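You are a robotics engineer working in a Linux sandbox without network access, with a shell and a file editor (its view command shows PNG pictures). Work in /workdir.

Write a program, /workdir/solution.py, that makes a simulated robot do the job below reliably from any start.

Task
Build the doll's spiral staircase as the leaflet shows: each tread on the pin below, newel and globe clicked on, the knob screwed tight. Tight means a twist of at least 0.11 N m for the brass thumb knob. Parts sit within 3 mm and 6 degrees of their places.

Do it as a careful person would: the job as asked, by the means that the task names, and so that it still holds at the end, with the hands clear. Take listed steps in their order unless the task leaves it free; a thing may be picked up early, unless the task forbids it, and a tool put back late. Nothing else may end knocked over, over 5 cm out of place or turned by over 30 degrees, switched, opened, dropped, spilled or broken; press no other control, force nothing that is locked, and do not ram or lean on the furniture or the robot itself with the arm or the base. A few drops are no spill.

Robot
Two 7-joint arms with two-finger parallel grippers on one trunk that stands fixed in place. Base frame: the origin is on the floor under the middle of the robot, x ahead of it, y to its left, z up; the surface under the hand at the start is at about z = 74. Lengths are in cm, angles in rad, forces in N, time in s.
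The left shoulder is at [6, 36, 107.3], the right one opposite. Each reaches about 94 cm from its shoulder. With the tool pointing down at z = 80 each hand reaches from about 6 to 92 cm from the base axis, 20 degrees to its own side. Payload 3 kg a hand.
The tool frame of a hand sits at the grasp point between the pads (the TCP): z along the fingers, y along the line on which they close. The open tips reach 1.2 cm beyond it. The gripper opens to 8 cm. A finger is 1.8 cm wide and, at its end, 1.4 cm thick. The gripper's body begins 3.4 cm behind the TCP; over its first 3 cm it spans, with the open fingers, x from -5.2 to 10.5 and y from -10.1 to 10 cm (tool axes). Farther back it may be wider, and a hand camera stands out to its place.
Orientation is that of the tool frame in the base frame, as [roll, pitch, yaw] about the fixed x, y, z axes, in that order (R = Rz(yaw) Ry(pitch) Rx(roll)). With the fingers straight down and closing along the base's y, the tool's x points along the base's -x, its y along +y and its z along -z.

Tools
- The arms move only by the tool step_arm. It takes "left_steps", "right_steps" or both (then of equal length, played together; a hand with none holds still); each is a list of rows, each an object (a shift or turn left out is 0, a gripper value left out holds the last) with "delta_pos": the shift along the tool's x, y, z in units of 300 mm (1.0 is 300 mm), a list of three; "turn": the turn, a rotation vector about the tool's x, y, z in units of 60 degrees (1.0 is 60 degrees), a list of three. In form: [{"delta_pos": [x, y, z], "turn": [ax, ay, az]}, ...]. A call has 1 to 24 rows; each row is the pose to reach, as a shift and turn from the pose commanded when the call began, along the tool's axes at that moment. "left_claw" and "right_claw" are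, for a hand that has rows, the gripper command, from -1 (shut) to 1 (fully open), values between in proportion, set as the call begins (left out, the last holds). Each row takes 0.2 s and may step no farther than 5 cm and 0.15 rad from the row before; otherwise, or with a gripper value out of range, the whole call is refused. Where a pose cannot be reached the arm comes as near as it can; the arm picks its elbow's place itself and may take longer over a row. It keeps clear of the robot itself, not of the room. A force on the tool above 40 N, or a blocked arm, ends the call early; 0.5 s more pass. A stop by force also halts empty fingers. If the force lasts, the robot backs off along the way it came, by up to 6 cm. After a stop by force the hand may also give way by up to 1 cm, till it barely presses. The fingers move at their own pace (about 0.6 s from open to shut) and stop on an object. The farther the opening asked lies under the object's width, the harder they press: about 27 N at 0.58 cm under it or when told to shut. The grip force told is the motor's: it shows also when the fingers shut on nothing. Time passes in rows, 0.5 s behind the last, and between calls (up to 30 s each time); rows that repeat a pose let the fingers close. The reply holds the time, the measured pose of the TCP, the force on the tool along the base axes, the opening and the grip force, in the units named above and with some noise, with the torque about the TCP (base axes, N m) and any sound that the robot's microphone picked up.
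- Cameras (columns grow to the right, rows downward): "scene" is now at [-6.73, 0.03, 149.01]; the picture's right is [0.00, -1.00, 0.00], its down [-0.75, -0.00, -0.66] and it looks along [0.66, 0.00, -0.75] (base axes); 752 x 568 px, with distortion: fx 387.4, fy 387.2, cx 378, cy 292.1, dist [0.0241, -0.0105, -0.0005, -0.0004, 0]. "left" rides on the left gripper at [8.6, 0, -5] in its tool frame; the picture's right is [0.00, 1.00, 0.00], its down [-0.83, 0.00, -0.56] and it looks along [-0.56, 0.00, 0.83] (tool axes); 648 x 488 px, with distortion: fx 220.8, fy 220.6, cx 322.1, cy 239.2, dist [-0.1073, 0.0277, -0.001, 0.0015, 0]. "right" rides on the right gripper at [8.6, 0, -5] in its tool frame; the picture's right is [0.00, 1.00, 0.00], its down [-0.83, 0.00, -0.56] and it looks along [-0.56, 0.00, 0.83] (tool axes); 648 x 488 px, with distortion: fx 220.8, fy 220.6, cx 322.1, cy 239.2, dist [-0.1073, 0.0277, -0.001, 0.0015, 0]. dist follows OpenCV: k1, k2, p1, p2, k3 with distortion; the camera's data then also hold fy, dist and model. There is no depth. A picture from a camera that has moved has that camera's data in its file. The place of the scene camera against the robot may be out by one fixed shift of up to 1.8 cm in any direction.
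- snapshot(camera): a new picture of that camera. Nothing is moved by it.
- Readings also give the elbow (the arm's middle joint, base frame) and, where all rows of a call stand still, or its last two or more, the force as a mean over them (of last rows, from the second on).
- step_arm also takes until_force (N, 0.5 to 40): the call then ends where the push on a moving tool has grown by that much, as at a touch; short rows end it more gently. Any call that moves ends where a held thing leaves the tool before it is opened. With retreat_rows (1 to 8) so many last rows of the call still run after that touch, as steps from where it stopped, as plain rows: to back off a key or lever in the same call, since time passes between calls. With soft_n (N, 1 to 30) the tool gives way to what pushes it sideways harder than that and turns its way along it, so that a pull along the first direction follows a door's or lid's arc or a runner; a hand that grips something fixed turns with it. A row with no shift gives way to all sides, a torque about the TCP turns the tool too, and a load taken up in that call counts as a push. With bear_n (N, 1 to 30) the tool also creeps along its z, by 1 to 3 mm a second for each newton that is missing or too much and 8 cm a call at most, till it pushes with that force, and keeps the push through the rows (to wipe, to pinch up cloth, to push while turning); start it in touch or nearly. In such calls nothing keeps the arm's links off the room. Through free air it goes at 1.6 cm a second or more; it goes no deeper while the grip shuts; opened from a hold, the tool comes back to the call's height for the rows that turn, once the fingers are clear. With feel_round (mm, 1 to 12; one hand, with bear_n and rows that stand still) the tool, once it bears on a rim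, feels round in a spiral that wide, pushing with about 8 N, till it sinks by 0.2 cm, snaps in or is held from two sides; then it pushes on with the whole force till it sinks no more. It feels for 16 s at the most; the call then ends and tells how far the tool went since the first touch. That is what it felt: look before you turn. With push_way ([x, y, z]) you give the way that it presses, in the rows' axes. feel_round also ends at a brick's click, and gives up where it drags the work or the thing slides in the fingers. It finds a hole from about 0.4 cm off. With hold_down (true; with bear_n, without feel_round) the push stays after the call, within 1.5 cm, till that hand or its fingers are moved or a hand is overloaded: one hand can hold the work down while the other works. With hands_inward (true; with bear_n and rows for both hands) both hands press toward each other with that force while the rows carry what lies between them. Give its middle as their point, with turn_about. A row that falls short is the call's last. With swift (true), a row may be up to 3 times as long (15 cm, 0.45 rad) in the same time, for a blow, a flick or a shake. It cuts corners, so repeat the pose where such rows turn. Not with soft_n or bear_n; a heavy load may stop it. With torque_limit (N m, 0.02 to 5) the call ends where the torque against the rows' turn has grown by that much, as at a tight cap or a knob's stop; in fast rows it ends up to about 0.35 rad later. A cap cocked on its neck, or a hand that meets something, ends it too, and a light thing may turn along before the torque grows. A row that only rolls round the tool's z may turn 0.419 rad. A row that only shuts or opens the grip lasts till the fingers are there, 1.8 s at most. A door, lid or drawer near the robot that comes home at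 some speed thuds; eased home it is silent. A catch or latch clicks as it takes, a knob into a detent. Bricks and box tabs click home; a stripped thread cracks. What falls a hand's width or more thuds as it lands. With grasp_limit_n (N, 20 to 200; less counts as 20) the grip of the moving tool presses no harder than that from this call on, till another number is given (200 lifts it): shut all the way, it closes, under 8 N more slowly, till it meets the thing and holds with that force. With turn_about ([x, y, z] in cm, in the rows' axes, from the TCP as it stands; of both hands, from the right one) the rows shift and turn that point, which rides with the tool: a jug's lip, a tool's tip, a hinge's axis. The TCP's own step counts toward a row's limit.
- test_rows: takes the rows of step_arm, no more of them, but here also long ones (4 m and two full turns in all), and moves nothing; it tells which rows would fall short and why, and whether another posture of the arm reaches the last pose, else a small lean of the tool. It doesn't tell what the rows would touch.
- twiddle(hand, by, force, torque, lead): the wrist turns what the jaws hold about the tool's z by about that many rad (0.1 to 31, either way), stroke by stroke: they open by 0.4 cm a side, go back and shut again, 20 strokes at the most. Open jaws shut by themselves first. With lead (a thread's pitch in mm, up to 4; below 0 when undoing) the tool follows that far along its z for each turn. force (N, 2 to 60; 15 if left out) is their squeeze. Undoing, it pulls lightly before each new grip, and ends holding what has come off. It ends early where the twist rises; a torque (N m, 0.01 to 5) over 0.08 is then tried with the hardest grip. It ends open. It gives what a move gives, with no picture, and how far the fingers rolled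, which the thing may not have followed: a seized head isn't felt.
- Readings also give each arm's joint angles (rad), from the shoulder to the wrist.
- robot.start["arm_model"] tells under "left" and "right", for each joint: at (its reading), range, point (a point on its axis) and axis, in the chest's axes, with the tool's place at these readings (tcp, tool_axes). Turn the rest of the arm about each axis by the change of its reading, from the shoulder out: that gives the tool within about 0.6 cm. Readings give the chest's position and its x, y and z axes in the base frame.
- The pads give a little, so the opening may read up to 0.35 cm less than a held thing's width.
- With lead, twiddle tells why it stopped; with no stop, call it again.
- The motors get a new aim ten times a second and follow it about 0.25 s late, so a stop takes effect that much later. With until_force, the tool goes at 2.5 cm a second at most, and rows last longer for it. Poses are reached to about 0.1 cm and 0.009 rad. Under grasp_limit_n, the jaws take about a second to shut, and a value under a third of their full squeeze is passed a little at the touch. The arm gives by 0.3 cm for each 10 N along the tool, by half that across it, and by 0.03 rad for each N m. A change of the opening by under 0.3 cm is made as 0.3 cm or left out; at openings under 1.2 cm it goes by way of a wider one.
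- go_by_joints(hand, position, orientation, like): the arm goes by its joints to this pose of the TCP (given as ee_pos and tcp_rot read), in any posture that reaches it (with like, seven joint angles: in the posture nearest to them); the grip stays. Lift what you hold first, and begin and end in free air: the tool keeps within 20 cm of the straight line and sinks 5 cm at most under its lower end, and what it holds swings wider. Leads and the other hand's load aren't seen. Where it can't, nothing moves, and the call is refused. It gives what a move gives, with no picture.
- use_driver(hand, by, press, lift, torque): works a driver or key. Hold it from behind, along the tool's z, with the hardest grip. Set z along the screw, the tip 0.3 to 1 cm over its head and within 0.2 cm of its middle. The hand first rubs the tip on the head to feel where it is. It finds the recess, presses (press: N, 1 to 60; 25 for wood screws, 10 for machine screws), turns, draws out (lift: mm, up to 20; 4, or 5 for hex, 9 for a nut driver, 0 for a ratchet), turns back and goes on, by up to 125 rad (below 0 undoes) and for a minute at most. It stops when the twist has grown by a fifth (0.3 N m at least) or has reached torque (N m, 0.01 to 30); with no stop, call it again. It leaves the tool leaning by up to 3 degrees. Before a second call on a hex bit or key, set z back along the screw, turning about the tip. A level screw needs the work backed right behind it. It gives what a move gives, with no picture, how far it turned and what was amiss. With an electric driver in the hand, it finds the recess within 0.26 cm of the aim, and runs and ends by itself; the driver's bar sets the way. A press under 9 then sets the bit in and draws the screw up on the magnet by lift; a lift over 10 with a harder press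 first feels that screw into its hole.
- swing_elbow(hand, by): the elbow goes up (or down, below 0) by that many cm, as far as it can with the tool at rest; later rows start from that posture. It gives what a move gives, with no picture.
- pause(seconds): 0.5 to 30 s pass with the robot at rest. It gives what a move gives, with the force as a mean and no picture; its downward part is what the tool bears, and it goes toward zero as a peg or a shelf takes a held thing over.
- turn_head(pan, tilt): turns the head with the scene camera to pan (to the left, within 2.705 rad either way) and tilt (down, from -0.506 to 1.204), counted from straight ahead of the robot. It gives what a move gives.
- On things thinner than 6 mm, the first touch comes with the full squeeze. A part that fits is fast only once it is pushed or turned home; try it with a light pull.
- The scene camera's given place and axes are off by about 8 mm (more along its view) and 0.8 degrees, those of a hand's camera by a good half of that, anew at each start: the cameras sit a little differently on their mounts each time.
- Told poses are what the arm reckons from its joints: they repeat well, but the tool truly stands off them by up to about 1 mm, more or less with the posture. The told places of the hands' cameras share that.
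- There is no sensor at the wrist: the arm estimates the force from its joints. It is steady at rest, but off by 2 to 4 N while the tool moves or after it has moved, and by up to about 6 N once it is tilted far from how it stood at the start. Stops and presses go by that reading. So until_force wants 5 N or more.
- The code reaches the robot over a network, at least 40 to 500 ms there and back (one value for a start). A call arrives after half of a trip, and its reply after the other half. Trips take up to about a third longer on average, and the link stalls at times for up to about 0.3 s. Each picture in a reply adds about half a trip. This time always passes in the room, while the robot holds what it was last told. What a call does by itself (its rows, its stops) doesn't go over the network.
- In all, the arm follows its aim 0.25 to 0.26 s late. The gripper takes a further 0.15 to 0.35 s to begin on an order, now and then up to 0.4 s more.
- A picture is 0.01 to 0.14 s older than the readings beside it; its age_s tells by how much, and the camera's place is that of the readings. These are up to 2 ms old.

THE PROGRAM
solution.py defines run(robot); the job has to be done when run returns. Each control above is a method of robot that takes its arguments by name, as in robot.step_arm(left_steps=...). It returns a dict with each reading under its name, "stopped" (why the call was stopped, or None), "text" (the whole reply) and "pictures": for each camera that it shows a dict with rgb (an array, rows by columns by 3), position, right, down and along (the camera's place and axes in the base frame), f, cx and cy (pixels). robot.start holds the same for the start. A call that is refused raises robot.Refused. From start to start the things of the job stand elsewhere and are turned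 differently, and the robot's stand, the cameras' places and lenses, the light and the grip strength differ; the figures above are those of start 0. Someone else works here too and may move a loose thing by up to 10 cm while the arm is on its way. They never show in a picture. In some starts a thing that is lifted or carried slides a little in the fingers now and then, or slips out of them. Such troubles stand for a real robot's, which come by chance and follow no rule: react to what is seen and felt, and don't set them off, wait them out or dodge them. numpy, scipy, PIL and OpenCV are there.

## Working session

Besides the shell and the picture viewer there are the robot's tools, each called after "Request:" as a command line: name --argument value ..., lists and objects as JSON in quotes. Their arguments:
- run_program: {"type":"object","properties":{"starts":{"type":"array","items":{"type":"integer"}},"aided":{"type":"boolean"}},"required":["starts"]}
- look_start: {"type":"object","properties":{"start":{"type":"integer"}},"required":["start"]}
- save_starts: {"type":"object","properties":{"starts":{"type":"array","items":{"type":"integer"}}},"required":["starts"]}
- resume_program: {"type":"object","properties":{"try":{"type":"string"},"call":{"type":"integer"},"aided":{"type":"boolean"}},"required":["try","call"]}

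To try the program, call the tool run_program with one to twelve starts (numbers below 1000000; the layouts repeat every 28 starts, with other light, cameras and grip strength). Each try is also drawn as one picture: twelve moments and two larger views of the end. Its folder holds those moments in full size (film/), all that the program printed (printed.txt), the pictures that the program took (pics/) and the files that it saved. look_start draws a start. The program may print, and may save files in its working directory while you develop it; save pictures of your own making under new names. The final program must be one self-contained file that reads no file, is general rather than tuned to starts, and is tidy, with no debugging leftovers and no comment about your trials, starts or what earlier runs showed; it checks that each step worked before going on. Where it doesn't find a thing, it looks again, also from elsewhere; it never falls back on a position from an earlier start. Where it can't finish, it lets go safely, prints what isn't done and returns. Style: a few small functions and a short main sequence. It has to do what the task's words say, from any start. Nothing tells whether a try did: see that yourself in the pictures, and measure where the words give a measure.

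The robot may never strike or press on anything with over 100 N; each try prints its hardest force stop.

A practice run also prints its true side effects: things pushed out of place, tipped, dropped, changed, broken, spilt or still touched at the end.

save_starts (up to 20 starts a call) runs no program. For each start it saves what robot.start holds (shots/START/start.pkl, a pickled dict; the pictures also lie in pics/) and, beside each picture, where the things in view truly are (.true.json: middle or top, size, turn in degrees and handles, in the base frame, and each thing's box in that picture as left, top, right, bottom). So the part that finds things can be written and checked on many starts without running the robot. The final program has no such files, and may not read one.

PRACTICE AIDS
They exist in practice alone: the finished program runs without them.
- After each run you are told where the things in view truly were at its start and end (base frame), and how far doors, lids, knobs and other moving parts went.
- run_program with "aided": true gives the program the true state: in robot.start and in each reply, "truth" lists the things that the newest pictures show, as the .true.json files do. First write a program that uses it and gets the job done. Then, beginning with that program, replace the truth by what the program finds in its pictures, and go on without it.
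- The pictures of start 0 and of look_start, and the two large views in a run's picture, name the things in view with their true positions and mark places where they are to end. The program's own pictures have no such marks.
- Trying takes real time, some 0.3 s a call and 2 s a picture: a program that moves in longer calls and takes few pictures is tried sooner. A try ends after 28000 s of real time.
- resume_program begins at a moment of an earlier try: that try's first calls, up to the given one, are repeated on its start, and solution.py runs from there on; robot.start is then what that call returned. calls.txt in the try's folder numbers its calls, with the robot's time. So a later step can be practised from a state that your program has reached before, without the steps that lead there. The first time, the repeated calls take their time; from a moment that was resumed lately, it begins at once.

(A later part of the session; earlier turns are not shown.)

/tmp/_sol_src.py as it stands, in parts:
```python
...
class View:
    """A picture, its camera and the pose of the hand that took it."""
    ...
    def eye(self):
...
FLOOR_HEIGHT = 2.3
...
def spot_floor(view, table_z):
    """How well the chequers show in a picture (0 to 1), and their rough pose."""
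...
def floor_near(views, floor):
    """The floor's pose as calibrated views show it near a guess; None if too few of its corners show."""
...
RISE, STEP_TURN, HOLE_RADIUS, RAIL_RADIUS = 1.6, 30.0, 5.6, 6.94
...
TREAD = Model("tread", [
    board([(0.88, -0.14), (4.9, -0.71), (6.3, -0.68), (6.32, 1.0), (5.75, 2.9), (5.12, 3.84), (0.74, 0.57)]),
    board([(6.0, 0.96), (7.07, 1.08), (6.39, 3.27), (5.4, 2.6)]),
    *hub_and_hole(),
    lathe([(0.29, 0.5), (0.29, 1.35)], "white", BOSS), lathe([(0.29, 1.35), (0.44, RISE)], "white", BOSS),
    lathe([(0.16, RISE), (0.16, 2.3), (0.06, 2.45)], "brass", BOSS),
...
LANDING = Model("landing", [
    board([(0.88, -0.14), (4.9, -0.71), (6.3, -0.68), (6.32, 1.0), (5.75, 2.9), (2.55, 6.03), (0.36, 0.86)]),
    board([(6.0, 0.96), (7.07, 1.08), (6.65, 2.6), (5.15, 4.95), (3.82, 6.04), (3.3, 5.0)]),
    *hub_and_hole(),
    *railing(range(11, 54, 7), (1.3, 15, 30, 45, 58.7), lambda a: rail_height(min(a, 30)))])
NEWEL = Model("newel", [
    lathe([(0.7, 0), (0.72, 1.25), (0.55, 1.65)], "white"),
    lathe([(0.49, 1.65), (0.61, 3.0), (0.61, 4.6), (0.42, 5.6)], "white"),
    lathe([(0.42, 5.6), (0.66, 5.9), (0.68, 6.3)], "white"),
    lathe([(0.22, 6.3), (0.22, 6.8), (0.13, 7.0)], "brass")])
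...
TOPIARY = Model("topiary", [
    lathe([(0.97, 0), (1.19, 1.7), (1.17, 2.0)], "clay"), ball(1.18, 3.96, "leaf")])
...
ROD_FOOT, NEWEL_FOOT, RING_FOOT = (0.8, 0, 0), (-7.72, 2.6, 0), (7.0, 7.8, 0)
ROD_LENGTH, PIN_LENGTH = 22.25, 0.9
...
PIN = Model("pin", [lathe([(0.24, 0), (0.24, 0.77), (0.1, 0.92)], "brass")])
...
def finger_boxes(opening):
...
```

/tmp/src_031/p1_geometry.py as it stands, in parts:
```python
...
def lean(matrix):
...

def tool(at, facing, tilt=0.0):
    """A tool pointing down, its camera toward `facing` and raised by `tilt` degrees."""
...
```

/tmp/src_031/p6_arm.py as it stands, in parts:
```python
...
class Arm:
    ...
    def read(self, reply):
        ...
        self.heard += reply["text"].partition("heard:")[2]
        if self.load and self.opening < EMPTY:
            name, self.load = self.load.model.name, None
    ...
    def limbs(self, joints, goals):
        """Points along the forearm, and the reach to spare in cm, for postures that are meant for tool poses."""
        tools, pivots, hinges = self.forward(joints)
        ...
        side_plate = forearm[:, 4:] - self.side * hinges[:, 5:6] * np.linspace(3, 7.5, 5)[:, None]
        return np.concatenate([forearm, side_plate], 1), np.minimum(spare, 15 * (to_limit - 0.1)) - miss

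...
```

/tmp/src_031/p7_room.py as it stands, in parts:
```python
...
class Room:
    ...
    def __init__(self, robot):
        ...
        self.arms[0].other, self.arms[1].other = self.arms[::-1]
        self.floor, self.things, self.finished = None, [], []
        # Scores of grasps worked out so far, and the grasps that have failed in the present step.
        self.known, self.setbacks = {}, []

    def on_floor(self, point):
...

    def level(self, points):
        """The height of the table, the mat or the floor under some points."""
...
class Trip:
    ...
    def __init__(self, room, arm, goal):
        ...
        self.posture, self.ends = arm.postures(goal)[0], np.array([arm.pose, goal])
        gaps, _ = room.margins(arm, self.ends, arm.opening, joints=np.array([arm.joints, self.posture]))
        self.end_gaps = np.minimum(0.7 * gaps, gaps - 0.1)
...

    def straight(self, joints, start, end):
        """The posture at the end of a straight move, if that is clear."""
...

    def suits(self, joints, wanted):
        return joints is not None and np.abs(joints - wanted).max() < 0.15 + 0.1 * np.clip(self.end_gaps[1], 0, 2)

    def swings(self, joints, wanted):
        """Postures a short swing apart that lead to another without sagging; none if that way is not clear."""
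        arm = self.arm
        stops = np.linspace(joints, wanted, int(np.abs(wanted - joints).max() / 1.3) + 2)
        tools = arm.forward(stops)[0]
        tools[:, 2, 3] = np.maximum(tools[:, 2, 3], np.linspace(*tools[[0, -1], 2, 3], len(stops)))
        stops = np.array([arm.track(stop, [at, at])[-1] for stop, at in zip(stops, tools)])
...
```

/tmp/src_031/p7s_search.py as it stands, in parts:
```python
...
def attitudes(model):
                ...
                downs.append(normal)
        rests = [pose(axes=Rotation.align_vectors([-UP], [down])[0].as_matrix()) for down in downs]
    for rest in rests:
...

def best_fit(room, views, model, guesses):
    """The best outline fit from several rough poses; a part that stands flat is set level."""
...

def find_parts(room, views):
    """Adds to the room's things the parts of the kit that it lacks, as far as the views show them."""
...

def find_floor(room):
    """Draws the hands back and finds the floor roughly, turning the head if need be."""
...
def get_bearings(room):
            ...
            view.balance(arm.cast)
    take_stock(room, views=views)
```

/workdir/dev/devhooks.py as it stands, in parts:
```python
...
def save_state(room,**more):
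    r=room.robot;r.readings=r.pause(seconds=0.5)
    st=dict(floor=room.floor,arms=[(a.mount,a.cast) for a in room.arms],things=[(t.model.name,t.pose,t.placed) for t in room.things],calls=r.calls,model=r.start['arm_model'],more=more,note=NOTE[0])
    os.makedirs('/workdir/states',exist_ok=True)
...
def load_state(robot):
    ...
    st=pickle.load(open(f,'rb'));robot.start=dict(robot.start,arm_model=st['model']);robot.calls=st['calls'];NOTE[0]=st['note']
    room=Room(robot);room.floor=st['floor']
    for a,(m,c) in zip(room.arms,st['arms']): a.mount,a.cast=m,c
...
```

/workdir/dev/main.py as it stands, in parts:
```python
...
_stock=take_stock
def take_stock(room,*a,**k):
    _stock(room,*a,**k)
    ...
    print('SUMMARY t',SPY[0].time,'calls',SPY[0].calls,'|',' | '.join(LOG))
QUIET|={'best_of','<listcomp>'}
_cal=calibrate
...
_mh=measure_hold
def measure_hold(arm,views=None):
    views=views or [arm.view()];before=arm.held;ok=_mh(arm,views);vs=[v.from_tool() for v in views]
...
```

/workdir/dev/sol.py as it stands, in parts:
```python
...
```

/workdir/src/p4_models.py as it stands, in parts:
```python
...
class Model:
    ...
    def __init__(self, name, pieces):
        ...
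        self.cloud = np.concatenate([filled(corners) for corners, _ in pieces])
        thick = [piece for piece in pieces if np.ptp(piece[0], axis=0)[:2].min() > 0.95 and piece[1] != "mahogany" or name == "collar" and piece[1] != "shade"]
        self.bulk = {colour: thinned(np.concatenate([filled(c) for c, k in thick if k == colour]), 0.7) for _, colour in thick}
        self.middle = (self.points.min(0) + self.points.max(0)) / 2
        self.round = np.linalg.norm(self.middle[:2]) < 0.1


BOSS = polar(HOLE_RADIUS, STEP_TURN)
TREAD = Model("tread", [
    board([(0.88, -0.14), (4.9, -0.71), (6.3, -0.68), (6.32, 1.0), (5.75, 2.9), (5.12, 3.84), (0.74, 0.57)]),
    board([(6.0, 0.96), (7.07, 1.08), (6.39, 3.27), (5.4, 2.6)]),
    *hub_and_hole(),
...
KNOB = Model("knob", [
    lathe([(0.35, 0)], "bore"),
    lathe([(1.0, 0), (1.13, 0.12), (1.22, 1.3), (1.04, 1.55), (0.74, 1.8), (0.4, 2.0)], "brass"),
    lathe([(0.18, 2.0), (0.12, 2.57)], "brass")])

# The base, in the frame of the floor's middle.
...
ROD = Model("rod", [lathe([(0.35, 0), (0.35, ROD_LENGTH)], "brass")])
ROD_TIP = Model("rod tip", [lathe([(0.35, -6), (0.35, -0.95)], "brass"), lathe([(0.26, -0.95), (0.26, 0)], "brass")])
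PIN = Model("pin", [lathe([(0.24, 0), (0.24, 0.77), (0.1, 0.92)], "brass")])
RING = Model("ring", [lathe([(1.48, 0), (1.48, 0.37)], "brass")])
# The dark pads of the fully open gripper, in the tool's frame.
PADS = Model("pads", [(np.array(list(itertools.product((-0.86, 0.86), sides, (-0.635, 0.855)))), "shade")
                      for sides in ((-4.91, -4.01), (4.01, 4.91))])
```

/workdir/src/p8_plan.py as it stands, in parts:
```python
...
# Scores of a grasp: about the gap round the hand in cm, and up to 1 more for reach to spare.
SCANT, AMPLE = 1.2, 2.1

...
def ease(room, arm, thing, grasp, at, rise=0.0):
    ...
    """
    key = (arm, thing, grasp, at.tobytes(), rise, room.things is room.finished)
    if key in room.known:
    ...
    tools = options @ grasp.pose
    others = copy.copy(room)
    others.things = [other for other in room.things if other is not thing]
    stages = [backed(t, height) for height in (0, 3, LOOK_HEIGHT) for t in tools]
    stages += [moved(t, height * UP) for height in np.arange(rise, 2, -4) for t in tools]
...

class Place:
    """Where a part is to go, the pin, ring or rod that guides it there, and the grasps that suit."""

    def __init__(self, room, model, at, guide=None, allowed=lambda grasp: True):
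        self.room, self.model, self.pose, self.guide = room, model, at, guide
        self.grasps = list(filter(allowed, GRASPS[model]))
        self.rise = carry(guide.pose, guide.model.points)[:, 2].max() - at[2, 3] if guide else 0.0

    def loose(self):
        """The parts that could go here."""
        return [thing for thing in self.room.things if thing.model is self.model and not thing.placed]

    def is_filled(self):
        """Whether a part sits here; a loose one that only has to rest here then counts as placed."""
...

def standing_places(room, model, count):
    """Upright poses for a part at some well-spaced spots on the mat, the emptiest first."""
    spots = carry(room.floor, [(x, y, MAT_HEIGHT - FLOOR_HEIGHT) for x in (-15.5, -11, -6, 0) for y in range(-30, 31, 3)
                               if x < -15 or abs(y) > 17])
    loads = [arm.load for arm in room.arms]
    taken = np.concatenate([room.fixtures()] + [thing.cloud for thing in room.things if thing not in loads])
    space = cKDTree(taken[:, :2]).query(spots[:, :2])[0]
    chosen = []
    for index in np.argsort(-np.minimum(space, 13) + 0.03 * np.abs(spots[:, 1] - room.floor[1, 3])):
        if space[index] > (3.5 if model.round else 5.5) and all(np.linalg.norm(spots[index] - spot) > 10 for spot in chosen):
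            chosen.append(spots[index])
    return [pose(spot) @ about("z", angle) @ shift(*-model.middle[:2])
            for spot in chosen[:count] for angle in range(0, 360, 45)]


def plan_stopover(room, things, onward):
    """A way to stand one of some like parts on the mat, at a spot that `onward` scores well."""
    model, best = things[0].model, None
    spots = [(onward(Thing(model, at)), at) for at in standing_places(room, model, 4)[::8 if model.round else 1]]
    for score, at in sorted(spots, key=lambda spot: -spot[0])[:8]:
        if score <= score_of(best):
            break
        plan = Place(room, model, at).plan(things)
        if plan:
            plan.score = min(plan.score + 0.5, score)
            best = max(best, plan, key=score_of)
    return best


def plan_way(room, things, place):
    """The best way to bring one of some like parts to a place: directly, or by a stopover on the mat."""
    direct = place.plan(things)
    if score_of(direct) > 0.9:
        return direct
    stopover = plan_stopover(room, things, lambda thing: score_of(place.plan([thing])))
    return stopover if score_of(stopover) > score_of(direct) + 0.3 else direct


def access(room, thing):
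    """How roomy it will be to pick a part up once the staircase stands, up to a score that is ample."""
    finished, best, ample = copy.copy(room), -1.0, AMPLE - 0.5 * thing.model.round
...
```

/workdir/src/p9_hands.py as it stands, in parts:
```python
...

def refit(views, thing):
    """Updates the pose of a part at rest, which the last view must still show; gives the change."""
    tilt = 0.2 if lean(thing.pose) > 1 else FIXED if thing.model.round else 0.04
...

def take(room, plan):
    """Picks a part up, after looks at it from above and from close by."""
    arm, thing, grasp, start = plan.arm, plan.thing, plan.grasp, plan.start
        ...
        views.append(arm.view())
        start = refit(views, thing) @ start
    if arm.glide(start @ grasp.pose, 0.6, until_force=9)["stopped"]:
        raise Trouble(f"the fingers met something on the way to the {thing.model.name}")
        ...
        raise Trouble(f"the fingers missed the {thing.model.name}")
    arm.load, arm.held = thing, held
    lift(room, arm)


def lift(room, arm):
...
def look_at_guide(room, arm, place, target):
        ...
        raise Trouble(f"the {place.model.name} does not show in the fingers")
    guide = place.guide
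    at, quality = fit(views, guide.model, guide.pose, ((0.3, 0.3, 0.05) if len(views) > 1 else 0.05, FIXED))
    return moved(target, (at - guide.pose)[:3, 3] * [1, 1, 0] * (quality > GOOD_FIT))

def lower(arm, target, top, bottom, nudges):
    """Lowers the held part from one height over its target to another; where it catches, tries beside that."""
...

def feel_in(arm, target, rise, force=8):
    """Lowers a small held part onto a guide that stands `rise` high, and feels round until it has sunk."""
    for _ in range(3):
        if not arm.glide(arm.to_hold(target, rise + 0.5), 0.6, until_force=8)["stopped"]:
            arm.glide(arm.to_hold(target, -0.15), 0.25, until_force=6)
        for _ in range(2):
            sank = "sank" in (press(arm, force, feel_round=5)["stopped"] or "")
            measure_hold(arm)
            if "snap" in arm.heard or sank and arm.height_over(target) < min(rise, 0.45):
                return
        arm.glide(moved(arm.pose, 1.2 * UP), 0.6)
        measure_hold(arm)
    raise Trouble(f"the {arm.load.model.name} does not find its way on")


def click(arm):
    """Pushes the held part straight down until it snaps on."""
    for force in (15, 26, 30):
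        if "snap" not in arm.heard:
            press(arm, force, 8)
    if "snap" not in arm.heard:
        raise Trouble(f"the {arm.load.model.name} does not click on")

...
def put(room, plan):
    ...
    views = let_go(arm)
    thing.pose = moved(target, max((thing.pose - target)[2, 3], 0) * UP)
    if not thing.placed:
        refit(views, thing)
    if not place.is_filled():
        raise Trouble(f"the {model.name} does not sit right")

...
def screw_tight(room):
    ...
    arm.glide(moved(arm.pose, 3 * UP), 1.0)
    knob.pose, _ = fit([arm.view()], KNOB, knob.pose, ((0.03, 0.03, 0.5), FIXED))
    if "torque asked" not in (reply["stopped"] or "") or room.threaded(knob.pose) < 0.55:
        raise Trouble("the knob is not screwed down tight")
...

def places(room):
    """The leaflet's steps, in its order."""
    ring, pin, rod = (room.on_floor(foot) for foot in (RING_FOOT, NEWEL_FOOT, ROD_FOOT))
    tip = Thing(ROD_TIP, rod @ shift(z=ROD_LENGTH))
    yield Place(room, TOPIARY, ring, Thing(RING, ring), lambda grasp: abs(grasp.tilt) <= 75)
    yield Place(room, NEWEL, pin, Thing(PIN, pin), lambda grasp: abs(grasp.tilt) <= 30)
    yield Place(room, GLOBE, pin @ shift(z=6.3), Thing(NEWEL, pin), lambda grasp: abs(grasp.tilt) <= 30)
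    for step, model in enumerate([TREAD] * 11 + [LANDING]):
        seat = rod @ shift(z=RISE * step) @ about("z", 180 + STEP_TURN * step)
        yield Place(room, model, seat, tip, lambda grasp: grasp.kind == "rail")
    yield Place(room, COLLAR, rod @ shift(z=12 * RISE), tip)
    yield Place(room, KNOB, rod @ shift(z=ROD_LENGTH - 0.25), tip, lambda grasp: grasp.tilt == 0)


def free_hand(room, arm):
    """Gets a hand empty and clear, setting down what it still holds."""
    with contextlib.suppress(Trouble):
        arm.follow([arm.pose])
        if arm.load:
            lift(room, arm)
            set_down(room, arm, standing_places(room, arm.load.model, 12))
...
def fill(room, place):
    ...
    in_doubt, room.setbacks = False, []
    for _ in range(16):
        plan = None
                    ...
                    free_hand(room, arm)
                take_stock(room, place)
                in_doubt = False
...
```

View /tmp/a.png

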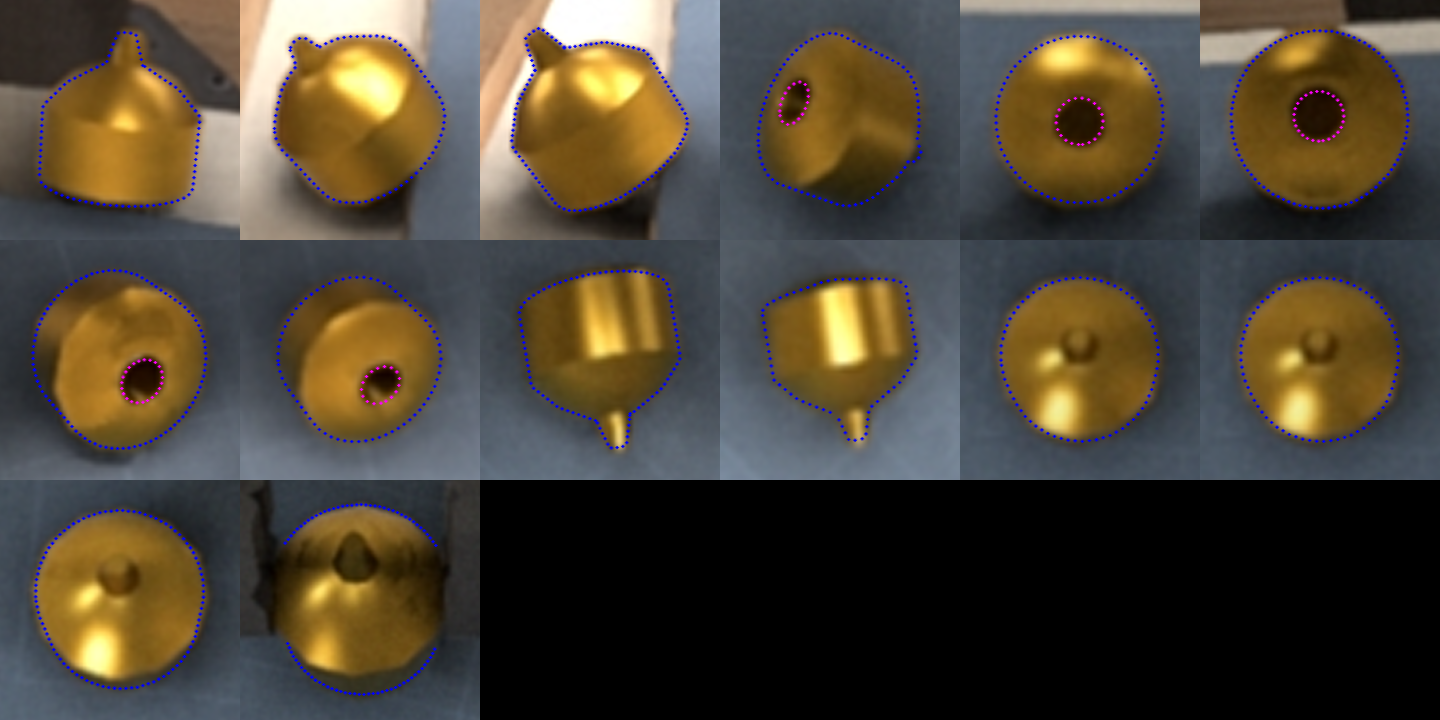

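```bash
cd /workdir; python - <<'E'
def sub(f,a,b,n=1):
    s=open(f).read();assert s.count(a)>=1,(f,a);open(f,'w').write(s.replace(a,b,n))
M='src/p4_models.py'
sub(M,'''    lathe([(0.35, 0)], "bore"),
    lathe([(1.0, 0), (1.13, 0.12), (1.22, 1.3), (1.04, 1.55), (0.74, 1.8), (0.4, 2.0)], "brass"),
    lathe([(0.18, 2.0), (0.12, 2.57)], "brass")])
''','''    lathe([(0.33, 0)], "bore"),
    lathe([(0.4, 0), (1.2, 0.27), (1.2, 1.38), (0.87, 1.75), (0.3, 2.08)], "brass"),
    lathe([(0.26, 2.08), (0.13, 2.57)], "brass")])
SMALL = (GLOBE, COLLAR, KNOB)
''')
sub(M,'''        thick = [piece for piece in pieces if np.ptp(piece[0], axis=0)[:2].min() > 0.95 and piece[1] != "mahogany" or name == "collar" and piece[1] != "shade"]
        self.bulk = {colour: thinned(np.concatenate([filled(c) for c, k in thick if k == colour]), 0.7) for _, colour in thick}
        self.middle = (self.points.min(0) + self.points.max(0)) / 2
        self.round = np.linalg.norm(self.middle[:2]) < 0.1
''','''        self.middle = (self.points.min(0) + self.points.max(0)) / 2
        self.round = np.linalg.norm(self.middle[:2]) < 0.1
        # Points in the pieces that are thick and low enough to show from afar, by their colour.
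        thick = [(filled(corners), colour) for corners, colour in pieces
                 if np.ptp(corners[:, :2], axis=0).min() > 0.95 and corners[:, 2].min() < 5.5]
        self.bulk = {colour: thinned(np.concatenate([points for points, own in thick if own == colour]), 0.7)
                     for _, colour in thick}
''')
sub(M,'''ROD_TIP = Model("rod tip", [lathe([(0.35, -6), (0.35, -0.95)], "brass"), lathe([(0.26, -0.95), (0.26, 0)], "brass")])
''','')
sub(M,'''
# The dark pads of the fully open gripper''','''
# The dark pads of the fully open gripper''')
s=open(M).read().rstrip('\n')+'''


def rod_tip(length):
    """The top of the rod, as far as it is bare."""
    shank = lathe([(0.35, -length), (0.35, -0.95)], "brass")
    return Model("rod", [shank, lathe([(0.26, -0.95), (0.26, 0)], "brass")])


'''
open(M,'w').write(s)

A='src/p6_arm.py'
sub(A,'''        return np.concatenate([forearm, side_plate], 1), np.minimum''','''        wrist = pivots[:, 4:5] + 4.4 * unit(np.cross(hinges[:, 5:6], hinges[:, 6:])) * WRIST
        return np.concatenate([forearm, side_plate, wrist], 1), np.minimum''')
sub(A,'''        if self.load and self.opening < EMPTY:''','''        if "blocked" in (reply.get("stopped") or ""):
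            raise Trouble(f"the {self.hand} arm has met something")
        if self.load and self.opening < EMPTY:''')
E
cat > /tmp/q.py <<'E'
import sys;sys.path.insert(0,'/workdir/dev')
from st import *
room=state('031_start48',40)
for arm in room.arms:
    t,p,h=arm.forward(np.array([[.2,.5,.1,1.5,.3,1,.4]]));print((p[0]-p[0,4]).round(1)[4:],np.cross(h[0,5],h[0,6]).round(2),h[0,5].round(2))
for m in KIT: print(m.name,{k:len(v) for k,v in m.bulk.items()})
E
python /tmp/q.py; cd /tmp; python - <<'E'
exec(open('/workdir/dev/sol_031.py').read().split('import pickle,time')[0])
for m in KIT: print(m.name,{k:len(v) for k,v in m.bulk.items()})
E
```

```text
landing {'wood': 69, 'white': 28}
tread {'wood': 45, 'white': 28}
topiary {'clay': 29, 'leaf': 38}
newel {'white': 42}
knob {'brass': 37}
globe {'yellow': 24}
collar {'mahogany': 27}Traceback (most recent call last):
  File "/tmp/q.py", line 3, in <module>
    room=state('031_start48',40)
  File "/workdir/dev/st.py", line 10, in state
    room.finished=[Thing(p.model,p.pose) for p in places(room)]
                                                  ~~~~~~^^^^^^
  File "/tmp/_sol_src.py", line 1608, in places
    tip = Thing(ROD_TIP, rod @ shift(z=ROD_LENGTH))
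                ^^^^^^^
NameError: name 'ROD_TIP' is not defined
```

```bash
cd /workdir; python - <<'E'
def sub(f,a,b,n=1):
    s=open(f).read();assert s.count(a)>=1,(f,a);open(f,'w').write(s.replace(a,b,n))
def between(f,a,b,new):
    s=open(f).read();i=s.index(a);j=s.index(b,i) if b else len(s);open(f,'w').write(s[:i]+new+s[j:])
A='src/p6_arm.py'
sub(A,'''pivots[:, 4:5] + 4.4 * unit(np.cross(hinges[:, 5:6], hinges[:, 6:])) * WRIST''','''(pivots[:, 4:5] + pivots[:, 6:]) / 2''')
sub(A,'Points along the forearm, and','Points along the forearm and the wrist, and')

G='src/p1_geometry.py'
sub(G,'''def tool(at, facing''','''def turn_onto(old, new):
    """The least turn that takes one direction to another."""
    return Rotation.align_vectors([new], [old])[0].as_matrix()


def tool(at, facing''')

R='src/p7_room.py'
sub(R,'''        self.floor, self.things, self.finished = None, [], []
''','''        self.floor, self.things, self.finished = None, [], []
        # Spots on the mat that are not flat.
        self.pegs = np.zeros((0, 3))
''')
sub(R,'''    def level(self, points):''','''    def track_floor(self, views, guess=None):
        """Follows the floor, which is loose, with all that is built on it; gives the change."""
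        floor = floor_near(views, self.floor if guess is None else guess)
        change = np.eye(4) if floor is None else floor @ inverse(self.floor)
        self.floor = change @ self.floor
        for thing in self.things:
            thing.pose = change @ thing.pose if thing.placed else thing.pose
        return change

    def among(self, things):
        """The same room with other parts in it."""
        room = copy.copy(self)
        room.things = list(things)
        return room

    def level(self, points):''')
between(R,'''        gaps, _ = room.margins(arm, self.ends''','''    def straight(''','''        margins = np.array(room.margins(arm, self.ends, arm.opening, joints=np.array([arm.joints, self.posture])))
        self.end_margins = np.minimum(0.7 * margins, margins - 0.1)

    def is_clear(self, tools, joints):
        """Whether the arm keeps a gap and some reach to spare; less will do near an end that is itself tight."""
        away = np.linalg.norm(tools[:, None, :2, 3] - self.ends[:, :2, 3], axis=2)
        wanted = np.minimum((self.end_margins[:, None] + 0.15 * away).min(2), [[2.0], [0.2]])
        return np.all(np.array(self.room.margins(self.arm, tools, self.arm.opening, joints=joints)) > wanted)

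''')
between(R,'''    def suits(''','''    def swings(''','''    def suits(self, joints, wanted):
        """Whether a posture is near enough to another; with the upper arm upright, joints 1 and 3 act as one."""
        if joints is None:
            return False
        off = joints - wanted
        off[[0, 2]] = off[0] + off[2], off[0] * np.sin(wanted[1])
        return np.abs(off).max() < 0.15 + 0.1 * np.clip(self.end_margins[0, 1], 0, 2)

''')

S='src/p7s_search.py'
sub(S,'''[pose(axes=Rotation.align_vectors([-UP], [down])[0].as_matrix()) for down in downs]''','''[pose(axes=turn_onto(down, -UP)) for down in downs]''')
between(S,'def best_fit(','def find_parts(','''def best_attitude(views, model, at):
    """Which way a small part lies. Its outline hardly tells, so each edge of its hole or its tip counts."""
    def evidence(weights):
        return np.sum(weights - 0.3)

    centre = model.cloud.mean(0)
    turns = [about("z", facing) @ about("y", angle) for angle in range(0, 181, 30)
             for facing in range(0, 360, 30 if angle % 180 else 360)]
    found = [fit(views, model, pose(carry(at, centre)) @ turned @ pose(-centre), (0.5, 0.3 if lean(turned) else FIXED),
                 (6, 4, 3, 2), evidence) for turned in turns]
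    best, _ = max(found, key=lambda entry: entry[1] + 4 * len(views) * (lean(entry[0]) < 1))
    if model is COLLAR and best[:3, 2] @ (UP + at[:3, 2]) < 0:
        best = best @ pose(2 * model.middle) @ about("x", 180)
    return pose(best[:3, 3], turn_onto(at[:3, 2], best[:3, 2]) @ at[:3, :3])


def best_fit(room, views, model, guesses):
    """The best outline fit from several rough poses; a part that stands flat is set level."""
    middle = carry(guesses[0], model.middle[None])
    views = [view for view in views if in_sight(view, middle)[0]]
    views = sorted(views, key=lambda view: np.linalg.norm(view.eye - middle))[:7]
    at, quality = best_of(views[:4], model, guesses, WIDE[1:5])
    if model in SMALL and quality > GOOD_FIT / 2:
        at = best_attitude(views[:5], model, at)
    # The balusters can also match one place too far round.
    angles = (0,) if model.round else (-7, 0, 7)
    at, quality = best_of(views, model, [at @ about("z", angle) for angle in angles], WIDE[2:])
    flat, *overhanging = grounded(room, model, pose(at[:3, 3]) @ about("z", heading(at)))
    if lean(at) < (5 if overhanging else 20) and apart(at, flat)[0] < 0.6:
        return fit(views, model, flat, LEVEL, WIDE[2:])
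    return at, quality


''')
between(S,'def take_stock(','def find_floor(','''def take_stock(room, views, place=None):
    """Finds all the loose parts anew; one may be on its way into a place."""
    for more in ([], MORE_LOOKOUTS):
        views = views + survey(room, more) if more else views
        room.things = [thing for thing in room.things if thing.placed]
        if place:
            at, quality = best_fit(room, views, place.model, place.on_the_way())
            if quality > GOOD_FIT + 0.05 and np.linalg.norm((at - place.pose)[:2, 3]) < 0.6:
                room.admit(Thing(place.model, at))
        find_parts(room, views)
        if not any(map(room.lacks, KIT)):
            break


def look_again(room, place):
    """Finds the floor and the loose parts anew."""
    views = survey(room, LOOKOUTS)
    if floor_near(views, room.floor) is None:
        room.track_floor(views, max((spot_floor(view, TABLE_Z) for view in views), key=lambda found: found[0])[1])
    room.track_floor(views)
    take_stock(room, views, place)


''')
sub(S,'''    take_stock(room, views=views)
''','''    take_stock(room, views)
    # The newel comes standing on a peg.
    room.pegs = np.reshape([thing.pose[:3, 3] for thing in room.things if thing.model is NEWEL], (-1, 3))
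''')

P='src/p8_plan.py'
sub(P,'''rise, room.things is room.finished)''','''rise, *room.things)''')
sub(P,'''    others = copy.copy(room)
    others.things = [other for other in room.things if other is not thing]
''','''    others = room.among(other for other in room.things if other is not thing)
''')
between(P,'class Place:','    def loose(','''class Place:
    """Where on the floor a part is to go, the pin, ring or rod that guides it there, and the grasps that suit."""

    def __init__(self, room, model, seat, guide=None, allowed=lambda grasp: True):
        self.room, self.model, self.seat, self.guide = room, model, seat, guide
        self.grasps = list(filter(allowed, GRASPS[model]))
        self.rise = carry(guide.pose, guide.model.points)[:, 2].max() - seat[2, 3] if guide else 0.0

    @property
    def pose(self):
        return self.room.floor @ self.seat

''')
between(P,'def standing_places(',None,'''def standing_places(room, model, count):
    """Upright poses for a part at some well-spaced spots on the mat, the emptiest first."""
    spots = carry(room.floor, [(x, y, MAT_HEIGHT - FLOOR_HEIGHT) for x in (-15.5, -11, -6, 0)
                               for y in range(-30, 31, 3) if x < -15 or abs(y) > 17])
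    loads = [arm.load for arm in room.arms]
    taken = np.concatenate([room.fixtures(), room.pegs] + [thing.cloud for thing in room.things if thing not in loads])
    space = cKDTree(taken[:, :2]).query(spots[:, :2])[0]
    chosen = []
    for index in np.argsort(-np.minimum(space, 13) + 0.03 * np.abs(spots[:, 1] - room.floor[1, 3])):
        spaced = all(np.linalg.norm(spots[index] - spot) > 10 for spot in chosen)
        if spaced and space[index] > (3.5 if model.round else 5.5):
            chosen.append(spots[index])
    return [pose(spot) @ about("z", angle) @ shift(*-model.middle[:2])
            for spot in chosen[:count] for angle in range(0, 360, 45)]


def plan_to(room, things, at):
    """A way to bring one of some like parts to a pose on the mat."""
    return Place(room, things[0].model, inverse(room.floor) @ at).plan(things)


def plan_stopover(room, things, onward, count=4):
    """A way to stand one of some like parts on the mat, at a spot that `onward` scores well."""
    model, best = things[0].model, None
    spots = [(onward(Thing(model, at)), at) for at in standing_places(room, model, count)[::8 if model.round else 1]]
    for score, at in sorted(spots, key=lambda spot: -spot[0])[:8]:
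        if score <= score_of(best):
            break
        plan = plan_to(room, things, at)
        if plan:
            plan.score = min(plan.score + 0.5, score)
            best = max(best, plan, key=score_of)
    return best


def plan_way(room, things, place):
    """The best way to bring one of some like parts to a place: directly, or by a stopover on the mat."""
    direct = place.plan(things)
    if score_of(direct) > FAIR:
        return direct
    stopover = plan_stopover(room, things, lambda thing: score_of(place.plan([thing])))
    return stopover if score_of(stopover) > score_of(direct) + 0.3 else direct


def best_grasp(room, thing, at, grasps, rise=0.0, ample=2.5):
    """The score of the roomiest grasp on a part at a pose, or of an ample one, and the tool's pose for it."""
    best = -1.0, None
    for grasp, arm in itertools.product(grasps, room.arms):
        if best[0] < min(ample, 2.5 - grasp.cost):
            score, turned = ease(room, arm, thing, grasp, at, rise)
            best = (score - grasp.cost, turned @ grasp.pose) if score - grasp.cost > best[0] else best
    return best


def access(room, thing):
    """How roomy it will be to pick a part up once the staircase stands, up to a score that is ample."""
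    grasps, ample = [grasp for grasp in GRASPS[thing.model] if grasp.cost < 0.9], AMPLE - 0.5 * thing.model.round
    return min(best_grasp(room.among(room.finished), thing, thing.pose, grasps, 0, ample)[0], ample)


def hand_gap(hands, thing):
    """How far a part is from a hand on its way down to some poses."""
    stages = [backed(hand, height) for hand in hands for height in (0, 3, LOOK_HEIGHT)]
    return box_gaps(stages, BODY + finger_boxes(4), thing.cloud).min(initial=3)


def plan_aside(room, thing, hands=()):
    """A way to move a part to a spot where it will be easy to get at, and clear of some poses of a hand."""
    def roomy(stood):
        return access(room, stood) if hand_gap(hands, stood) > 2 and access(room, stood) > SCANT + 0.2 else -np.inf

    return plan_stopover(room, [thing], roomy, 6)


def plan_clearing(room, place):
    """A way to move aside a loose part that badly hampers the hand, at a place or at the part that goes there."""
    bare = room.among(thing for thing in room.things if thing.placed)
    for thing in place.loose():
        ends = [(thing, place.pose, place.grasps, place.rise + 1), (thing, thing.pose, GRASPS[thing.model])]
        ideal = [best_grasp(bare, *end) for end in ends]
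        cramped = [hand for end, (score, hand) in zip(ends, ideal)
                   if best_grasp(room, *end, ample=SCANT)[0] < min(score - 0.4, SCANT)]
        others = [other for other in room.things if not other.placed and other is not thing]
        for other in sorted(others, key=lambda other: hand_gap(cramped, other)):
            if hand_gap(cramped, other) < 1.5:
                plan = plan_aside(room, other, [hand for _, hand in ideal if hand is not None])
                if plan:
                    return plan
    return None


def plan_roll(room, thing):
    """A way to lay a fallen part down nearer to upright, where one grasp cannot turn it all the way."""
    tipped = [at @ about("y", lean(thing.pose) - 45) for at in standing_places(room, thing.model, 2)[::2]]
    plans = [plan_to(room, [thing], next(grounded(room, thing.model, at))) for at in tipped]
    return max(plans, key=score_of, default=None)


def plan_rescue(room, place):
    """A way to move aside a part that is needed late and that the staircase would shut in."""
    for thing in room.things:
        late = thing.model in (LANDING, COLLAR, KNOB) and thing.model is not place.model and not thing.placed
        if late and access(room, thing) < SCANT:
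            aside = plan_aside(room, thing)
            if score_of(aside) > access(room, thing) + 0.6:
                return aside
    return None


def choose(room, place):
    """The next move toward filling a place; of like parts, those that will be hard to get at go first."""
    loose = place.loose()
    if not loose:
        raise Trouble(f"no loose {place.model.name} is in sight")
    room.known.clear()
    threaded = [thing for thing in loose if room.threaded(thing.pose)]
    plan = threaded and plan_way(room, threaded, place) or plan_rescue(room, place)
    if plan:
        return plan
    for low, high in ((-1, SCANT), (SCANT, AMPLE), (AMPLE, np.inf)):
        things = [thing for thing in loose if low <= access(room, thing) < high]
        if things and score_of(plan) < FAIR:
            plan = max(plan, plan_way(room, things, place), key=score_of)
    if score_of(plan) < FAIR:
        plan = plan_clearing(room, place) or plan
    if not plan and place.model.round and lean(loose[0].pose) > 60:
        plan = plan_roll(room, loose[0])
    if not plan:
        raise Trouble(f"the fingers cannot get at the {place.model.name}")
    return plan


''')
sub(P,'SCANT, AMPLE = 1.2, 2.1','FAIR, SCANT, AMPLE = 0.9, 1.2, 2.1')

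H='src/p9_hands.py'
sub(H,'SMALL = (GLOBE, COLLAR, KNOB)\n','')
between(H,'def refit(','def measure_hold(','''def refit(room, views, thing):
    """Updates the pose of a part at rest, which the last view must still show; gives the change."""
    model = thing.model
    if model in SMALL and not room.threaded(thing.pose):
        at, _ = best_fit(room, views, model, [thing.pose])
    else:
        tilt = 0.2 if lean(thing.pose) > 1 else FIXED if model.round else 0.04
        at, _ = fit(views, model, thing.pose, ((0.4, 0.4, 0.1), (tilt, tilt, tilt if model.round else max(tilt, 0.15))))
    if fit(views[-1:], model, at, (0.05, 0.01), (2,))[1] < GOOD_FIT - 0.05:
        raise Trouble(f"the {model.name} is not where it should be")
    change, thing.pose = at @ inverse(thing.pose), at
    return change


''')
sub(H,'''    """Picks a part up, after looks at it from above and from close by."""''','''    """Picks a part up, after looks at it from above and from close by, unless these show it to lie otherwise."""''')
sub(H,'''        start = refit(views, thing) @ start
''','''        start = refit(room, views, thing) @ start
        if apart(start, plan.start)[1] > 15:
            return False
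''')
sub(H,'''    arm.load, arm.held = thing, held
    lift(room, arm)
''','''    arm.load, arm.held = thing, held
    lift(room, arm)
    return True
''')
between(H,'''    guide = place.guide
''','def lower(','''    target, guide = room.track_floor(views) @ target, room.floor @ place.guide.pose
    slack = ((0.3, 0.3, 0.05) if len(views) > 1 else 0.05, FIXED)
    at, quality = fit(views, place.guide.model, guide, slack)
    return moved(target, (at - guide)[:3, 3] * [1, 1, 0] * (quality > GOOD_FIT))


''')
between(H,'def feel_in(','def click(','''def feel_in(arm, target, rise, force=8):
    """Lowers a small held part onto a guide that stands `rise` high; where it rests on the tip, feels round."""
    def is_down(height):
        offset = (arm.pose @ arm.held - target)[:3, 3]
        return np.hypot(*offset[:2]) < 0.4 and offset[2] < height

    for _ in range(3):
        if not arm.glide(arm.to_hold(target, rise + 0.5), 0.6, until_force=8)["stopped"]:
            arm.glide(arm.to_hold(target, -0.15), 0.25, until_force=6)
        measure_hold(arm)
        if is_down(min(rise - 0.35, 0.35)):
            return
        sank = "sank" in (press(arm, force, feel_round=4)["stopped"] or "")
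        measure_hold(arm)
        if "snap" in arm.heard or sank and is_down(min(rise + 0.1, 0.45)):
            return
        arm.glide(moved(arm.pose, 1.2 * UP), 0.6)
        measure_hold(arm)
    raise Trouble(f"the {arm.load.model.name} does not find its way on")


''')
sub(H,'''    thing.pose = moved(target, max((thing.pose - target)[2, 3], 0) * UP)
    if not thing.placed:
        refit(views, thing)
''','''    if not thing.placed:
        thing.pose = moved(target, max((thing.pose - target)[2, 3], 0) * UP)
        refit(room, views, thing)
''')
sub(H,'''            refit(views, thing)
            return''','''            refit(room, views, thing)
            return''')
sub(H,'''    knob.pose, _ = fit([arm.view()], KNOB, knob.pose, ((0.03, 0.03, 0.5), FIXED))
    if "torque asked" not in (reply["stopped"] or "") or room.threaded(knob.pose) < 0.55:''','''    if "torque asked" not in (reply["stopped"] or "") or room.threaded(knob.pose) < 0.5:''')
between(H,'def places(','def free_hand(','''def places(room):
    """The leaflet's steps, in its order."""
    def upright(grasp):
        return abs(grasp.tilt) <= 30

    def on_rod(model, height, angle=0, allowed=lambda grasp: True):
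        tip = Thing(rod_tip(np.clip(ROD_LENGTH - height, 1, 6)), rod @ shift(z=ROD_LENGTH))
        return Place(room, model, rod @ shift(z=height) @ about("z", angle), tip, allowed)

    ring, pin, rod = (pose(foot) for foot in (RING_FOOT, NEWEL_FOOT, ROD_FOOT))
    yield Place(room, TOPIARY, ring, Thing(RING, ring), lambda grasp: abs(grasp.tilt) <= 75)
    yield Place(room, NEWEL, pin, Thing(PIN, pin), upright)
    yield Place(room, GLOBE, pin @ shift(z=6.3), Thing(NEWEL, pin), upright)
    for step, model in enumerate([TREAD] * 11 + [LANDING]):
        yield on_rod(model, RISE * step, 180 + STEP_TURN * step, lambda grasp: grasp.kind == "rail")
    yield on_rod(COLLAR, 12 * RISE)
    yield on_rod(KNOB, ROD_LENGTH - 0.25, 0, lambda grasp: grasp.tilt == 0)


''')
sub(H,'take_stock(room, place)','look_again(room, place)')
sub(H,'''            take(room, plan)
            if plan.place''','''            if not take(room, plan):
                continue
            if plan.place''')
sub('src/p9_hands.py','for _ in range(16):','for _ in range(20):')
sub('dev/devhooks.py','''calls=r.calls,model''','''calls=r.calls,pegs=room.pegs,model''')
sub('dev/devhooks.py','''room=Room(robot);room.floor=st['floor']''','''room=Room(robot);room.floor=st['floor'];room.pegs=st.get('pegs',room.pegs)''')
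sub('dev/main.py',"QUIET|={'best_of',","QUIET|={'best_attitude','best_of',")
E
cat >> dev/main.py <<'E'
_refit=refit
def refit(room,views,thing):
    before=thing.pose
    try: return _refit(room,views,thing)
    finally:
        if thing.model in SMALL: note('refit',views,thing.model,thing.pose,_fit(views[-1:],thing.model,thing.pose,(.05,.01),(2,))[1],before)
_tf=Room.track_floor
def _track(self,views,guess=None):
    before=self.floor;c=_tf(self,views,guess);FLOOR[0]=self.floor
    if apart(before,self.floor)[0]>.2 or apart(before,self.floor)[1]>.5: print('   FLOOR c%d'%self.robot.calls,self.floor[:2,3].round(2),round(heading(self.floor),1))
    return c
Room.track_floor=_track
E
python /tmp/q.py; (OMP_NUM_THREADS=1 python dev/t9.py 20 25 17 7 12 > /tmp/t1.txt 2>&1 &  OMP_NUM_THREADS=1 python dev/t9.py 13 14 21 24 > /tmp/t2.txt 2>&1 & sleep 400; cat /tmp/t1.txt /tmp/t2.txt)
```

```text
[[ 0.   0.   0. ]
 [ 0.   0.  -0. ]
 [ 9.4 -4.6 -9.1]] [ 0.99 -0.12  0.11] [ 0.15  0.94 -0.31]
[[ 0.   0.   0. ]
 [ 0.   0.  -0. ]
 [ 9.4  4.6 -9.1]] [-0.99 -0.12 -0.11] [-0.15  0.94  0.31]
landing {'wood': 69, 'white': 28}
tread {'wood': 45, 'white': 28}
topiary {'clay': 29, 'leaf': 38}
newel {'white': 38}
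knob {'brass': 38}
globe {'yellow': 24}
collar {'mahogany': 27}
20 [ 75.4 -13. ] top:0.6r30 new:2.7r0  0:(tre2.4r30)(tre1.2l0h)2.4r55 1:2.4r55 2:1.6l55 3:0.9r-45 4:2.4r55 5:2.1r55 6:1.9l65 7:2.3r55 8:2.4l45 9:2.6l45 10:2.2r0 11:2.4r45 col:1.9r0 knob:2.1r0 55
25 [70.4 -3. ] top:1.4l0 new:2.7l0  0:(tre2.4l0)2.4r55 1:2.4r55 2:2.4r55 3:2.2l55 4:1.9r55 5:1.8r55 6:2.5l65 7:2.1r65 8:2.4l45 9:2.6r30 10:1.9r-15 11:2.6r30 col:2.0r0 knob:2.1r0 35
17 [75.4 -8. ] top:(lan1.2r0)1.1l-30 new:2.7l0  0:1.7r45 1:2.4r55 2:2.3r55 3:1.1r45 4:2.1r55 5:1.9r55 6:2.1l65 7:1.8r55 8:2.5l45 9:2.6l30 10:2.0r-15 11:2.5r30 col:1.7r0 knob:NONE 77
7 [75.4  2. ] top:1.4l-30 new:2.7l0  0:2.3r55 1:2.0r55 2:2.4l55 3:2.0l55 4:1.6r55 5:1.6r55 6:2.2l55 7:1.5l65 8:1.4r30 9:2.0r30 10:1.6r0 11:2.4r45 col:1.3l0 knob:1.5l0 26
12 [75.4 -8. ] top:(top0.9r30)0.9l-30 new:2.7l0  0:1.8r45 1:(tre1.5r0h)2.4r55 2:2.3r55 3:1.1r45 4:1.3r-45 5:(tre2.0r30)2.0r55 6:2.1l65 7:1.5r55 8:1.1r-15 9:2.6r30 10:1.7l30 11:2.6r45 col:1.7r0 knob:1.9r0 74
13 [75.4  2. ] top:(tre2.1l30)1.4l-30 new:2.7l0  0:(tre2.3l0)(tre2.3l45)2.3r55 1:2.4r55 2:2.4r55 3:2.0l55 4:1.6r55 5:1.6r55 6:2.2l55 7:1.6l65 8:2.1l30 9:2.2r30 10:2.1r-15 11:2.6r45 col:1.3l0 knob:1.5l0 71
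14 [75.4 -3. ] top:(tre2.1l30)(top1.3r-15)1.3l-30 new:2.7l0  0:2.3r55 1:2.4r55 2:2.3l55 3:1.6l55 4:2.0r55 5:(tre1.9r30)1.9r55 6:1.0l-45 7:(tre1.8r30)1.8r65 8:1.9r30 9:1.9l0 10:(tre2.0l-25h)2.5l30 11:2.3r15 col:1.3r0 knob:1.6r0 259
21 [75.4 -8. ] top:(tre2.1l30)(tre2.1l30)1.1l-30 new:2.7l0  0:2.4r55 1:2.4r55 2:2.3r55 3:1.1r45 4:2.3r55 5:1.4r55 6:2.1l65 7:1.3r55 8:2.5l45 9:2.6l30 10:2.3r0 11:2.5r30 col:1.7r0 knob:1.9r0 46
```

```bash
cd /workdir; python - <<'E'
def sub(f,a,b,n=1):
    s=open(f).read();assert s.count(a)>=1,(f,a);open(f,'w').write(s.replace(a,b,n))
sub('src/p6_arm.py','''(pivots[:, 4:5] + pivots[:, 6:]) / 2''','''pivots[:, 4:5] + 4.4 * self.side * np.cross(hinges[:, 5:6], hinges[:, 6:])''')
E
cat > /tmp/q.py <<'E'
import sys;sys.path.insert(0,'/workdir/dev')
from data import *
known={}
for f in glob.glob('/workdir/runs/0[23]*/printed.txt'):
    for l in open(f):
        if l.startswith('floor ['): known[int(f.split('start')[1].split('/')[0])%28]=l[7:22]
for s in range(28):
    st=pickle.load(open(f'/workdir/shots/{s}/start.pkl','rb'));o=[]
    for k,p in st['pictures'].items():
        sc,fl=spot_floor(View(p),74);o.append((k[0],round(float(sc),2),fl[:2,3].round(1).tolist()))
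    names={t['name'] for f in glob.glob(f'/workdir/shots/{s}/pics/*.true.json') for t in json.load(open(f))['things'] if t['name'] not in MODELS}
    print(s,o,known.get(s,''),names if s==0 else '')
E
OMP_NUM_THREADS=2 python /tmp/q.py
```

```text
0 [('s', 0.65, [64.6, 2.8]), ('r', 0.58, [65.4, 2.4]), ('l', 0.59, [66.2, 1.6])]  set()
1 [('s', 0.59, [61.8, 0.4]), ('r', 0.58, [60.2, 0.8]), ('l', 0.65, [59.8, 1.2])]  
2 [('s', 0.62, [65.8, 4.8]), ('r', 0.66, [65.8, 2.4]), ('l', 0.7, [66.2, 1.6])] 65.479  2.04  7 
3 [('s', 0.64, [54.2, 6.8]), ('r', 0.6, [55.8, 6.0]), ('l', 0.69, [55.0, 6.8])] 55.456  6.986 7 
4 [('s', 0.57, [68.2, -6.4]), ('r', 0.63, [70.2, -7.6]), ('l', 0.71, [71.0, -8.0])]  
5 [('s', 0.56, [69.0, -0.4]), ('r', 0.62, [70.2, -2.4]), ('l', 0.66, [70.2, -2.4])] 70.403 -2.94  7 
6 [('s', 0.62, [63.0, -12.0]), ('r', 0.62, [65.0, -12.8]), ('l', 0.58, [65.4, -12.8])]  
7 [('s', 0.63, [75.0, 3.2]), ('r', 0.66, [75.8, 1.6]), ('l', 0.4, [75.0, 3.2])] 75.487  2.01  7 
8 [('s', 0.57, [59.8, -2.8]), ('r', 0.63, [61.0, -2.8]), ('l', 0.64, [60.2, -3.6])]  
9 [('s', 0.63, [53.8, -8.4]), ('r', 0.65, [54.6, -7.2]), ('l', 0.65, [54.6, -7.6])]  
10 [('s', 0.66, [59.8, 2.4]), ('r', 0.65, [59.8, 2.0]), ('l', 0.68, [60.2, 1.6])] 60.524  2.036 7 
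11 [('s', 0.62, [68.2, -7.2]), ('r', 0.65, [70.2, -8.0]), ('l', 0.66, [70.6, -8.0])]  
12 [('s', 0.6, [77.0, -6.8]), ('r', 0.52, [75.0, -8.4]), ('l', 0.69, [75.8, -7.6])] 75.517 -7.959 7 
13 [('s', 0.61, [75.8, -0.4]), ('r', 0.58, [76.2, -2.4]), ('l', 0.56, [75.4, -2.4])]  
14 [('s', 0.6, [76.6, -3.6]), ('r', 0.52, [75.0, -4.4]), ('l', 0.58, [75.8, -3.6])] 75.427 -3.04  7 
15 [('s', 0.61, [66.2, 1.6]), ('r', 0.68, [65.0, 1.2]), ('l', 0.59, [64.6, 2.0])]  
16 [('s', 0.62, [64.6, -7.2]), ('r', 0.64, [65.8, -8.0]), ('l', 0.67, [65.8, -8.0])]  
17 [('s', 0.62, [73.4, -8.4]), ('r', 0.61, [74.6, -8.4]), ('l', 0.57, [75.4, -8.4])]  
18 [('s', 0.65, [71.0, -8.4]), ('r', 0.55, [71.0, -7.6]), ('l', 0.63, [70.6, -6.8])]  
19 [('s', 0.63, [64.6, 1.2]), ('r', 0.69, [65.8, 2.0]), ('l', 0.68, [65.8, 1.2])]  
20 [('s', 0.62, [77.0, -12.4]), ('r', 0.48, [74.6, -13.6]), ('l', 0.58, [76.6, -12.4])]  75.433 -12.944 
21 [('s', 0.61, [73.8, -8.4]), ('r', 0.54, [75.4, -7.6]), ('l', 0.54, [76.2, -7.6])]  
22 [('s', 0.59, [71.8, 8.0]), ('r', 0.67, [70.2, 7.2]), ('l', 0.6, [69.8, 7.2])]  
23 [('s', 0.6, [53.4, 0.8]), ('r', 0.62, [55.4, 2.0]), ('l', 0.64, [55.8, 1.2])] 55.404  1.973 7 
24 [('s', 0.59, [76.6, -3.2]), ('r', 0.61, [74.6, -3.6]), ('l', 0.59, [75.0, -2.8])]  
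25 [('s', 0.67, [69.8, -5.2]), ('r', 0.41, [70.2, -9.2]), ('l', 0.7, [70.6, -8.0])] 70.47  -8.009 7 
26 [('s', 0.61, [63.8, 2.8]), ('r', 0.59, [65.8, 1.2]), ('l', 0.65, [65.4, 2.4])]  
27 [('s', 0.65, [55.4, 8.4]), ('r', 0.67, [55.0, 7.2]), ('l', 0.62, [55.8, 7.2])]  
```

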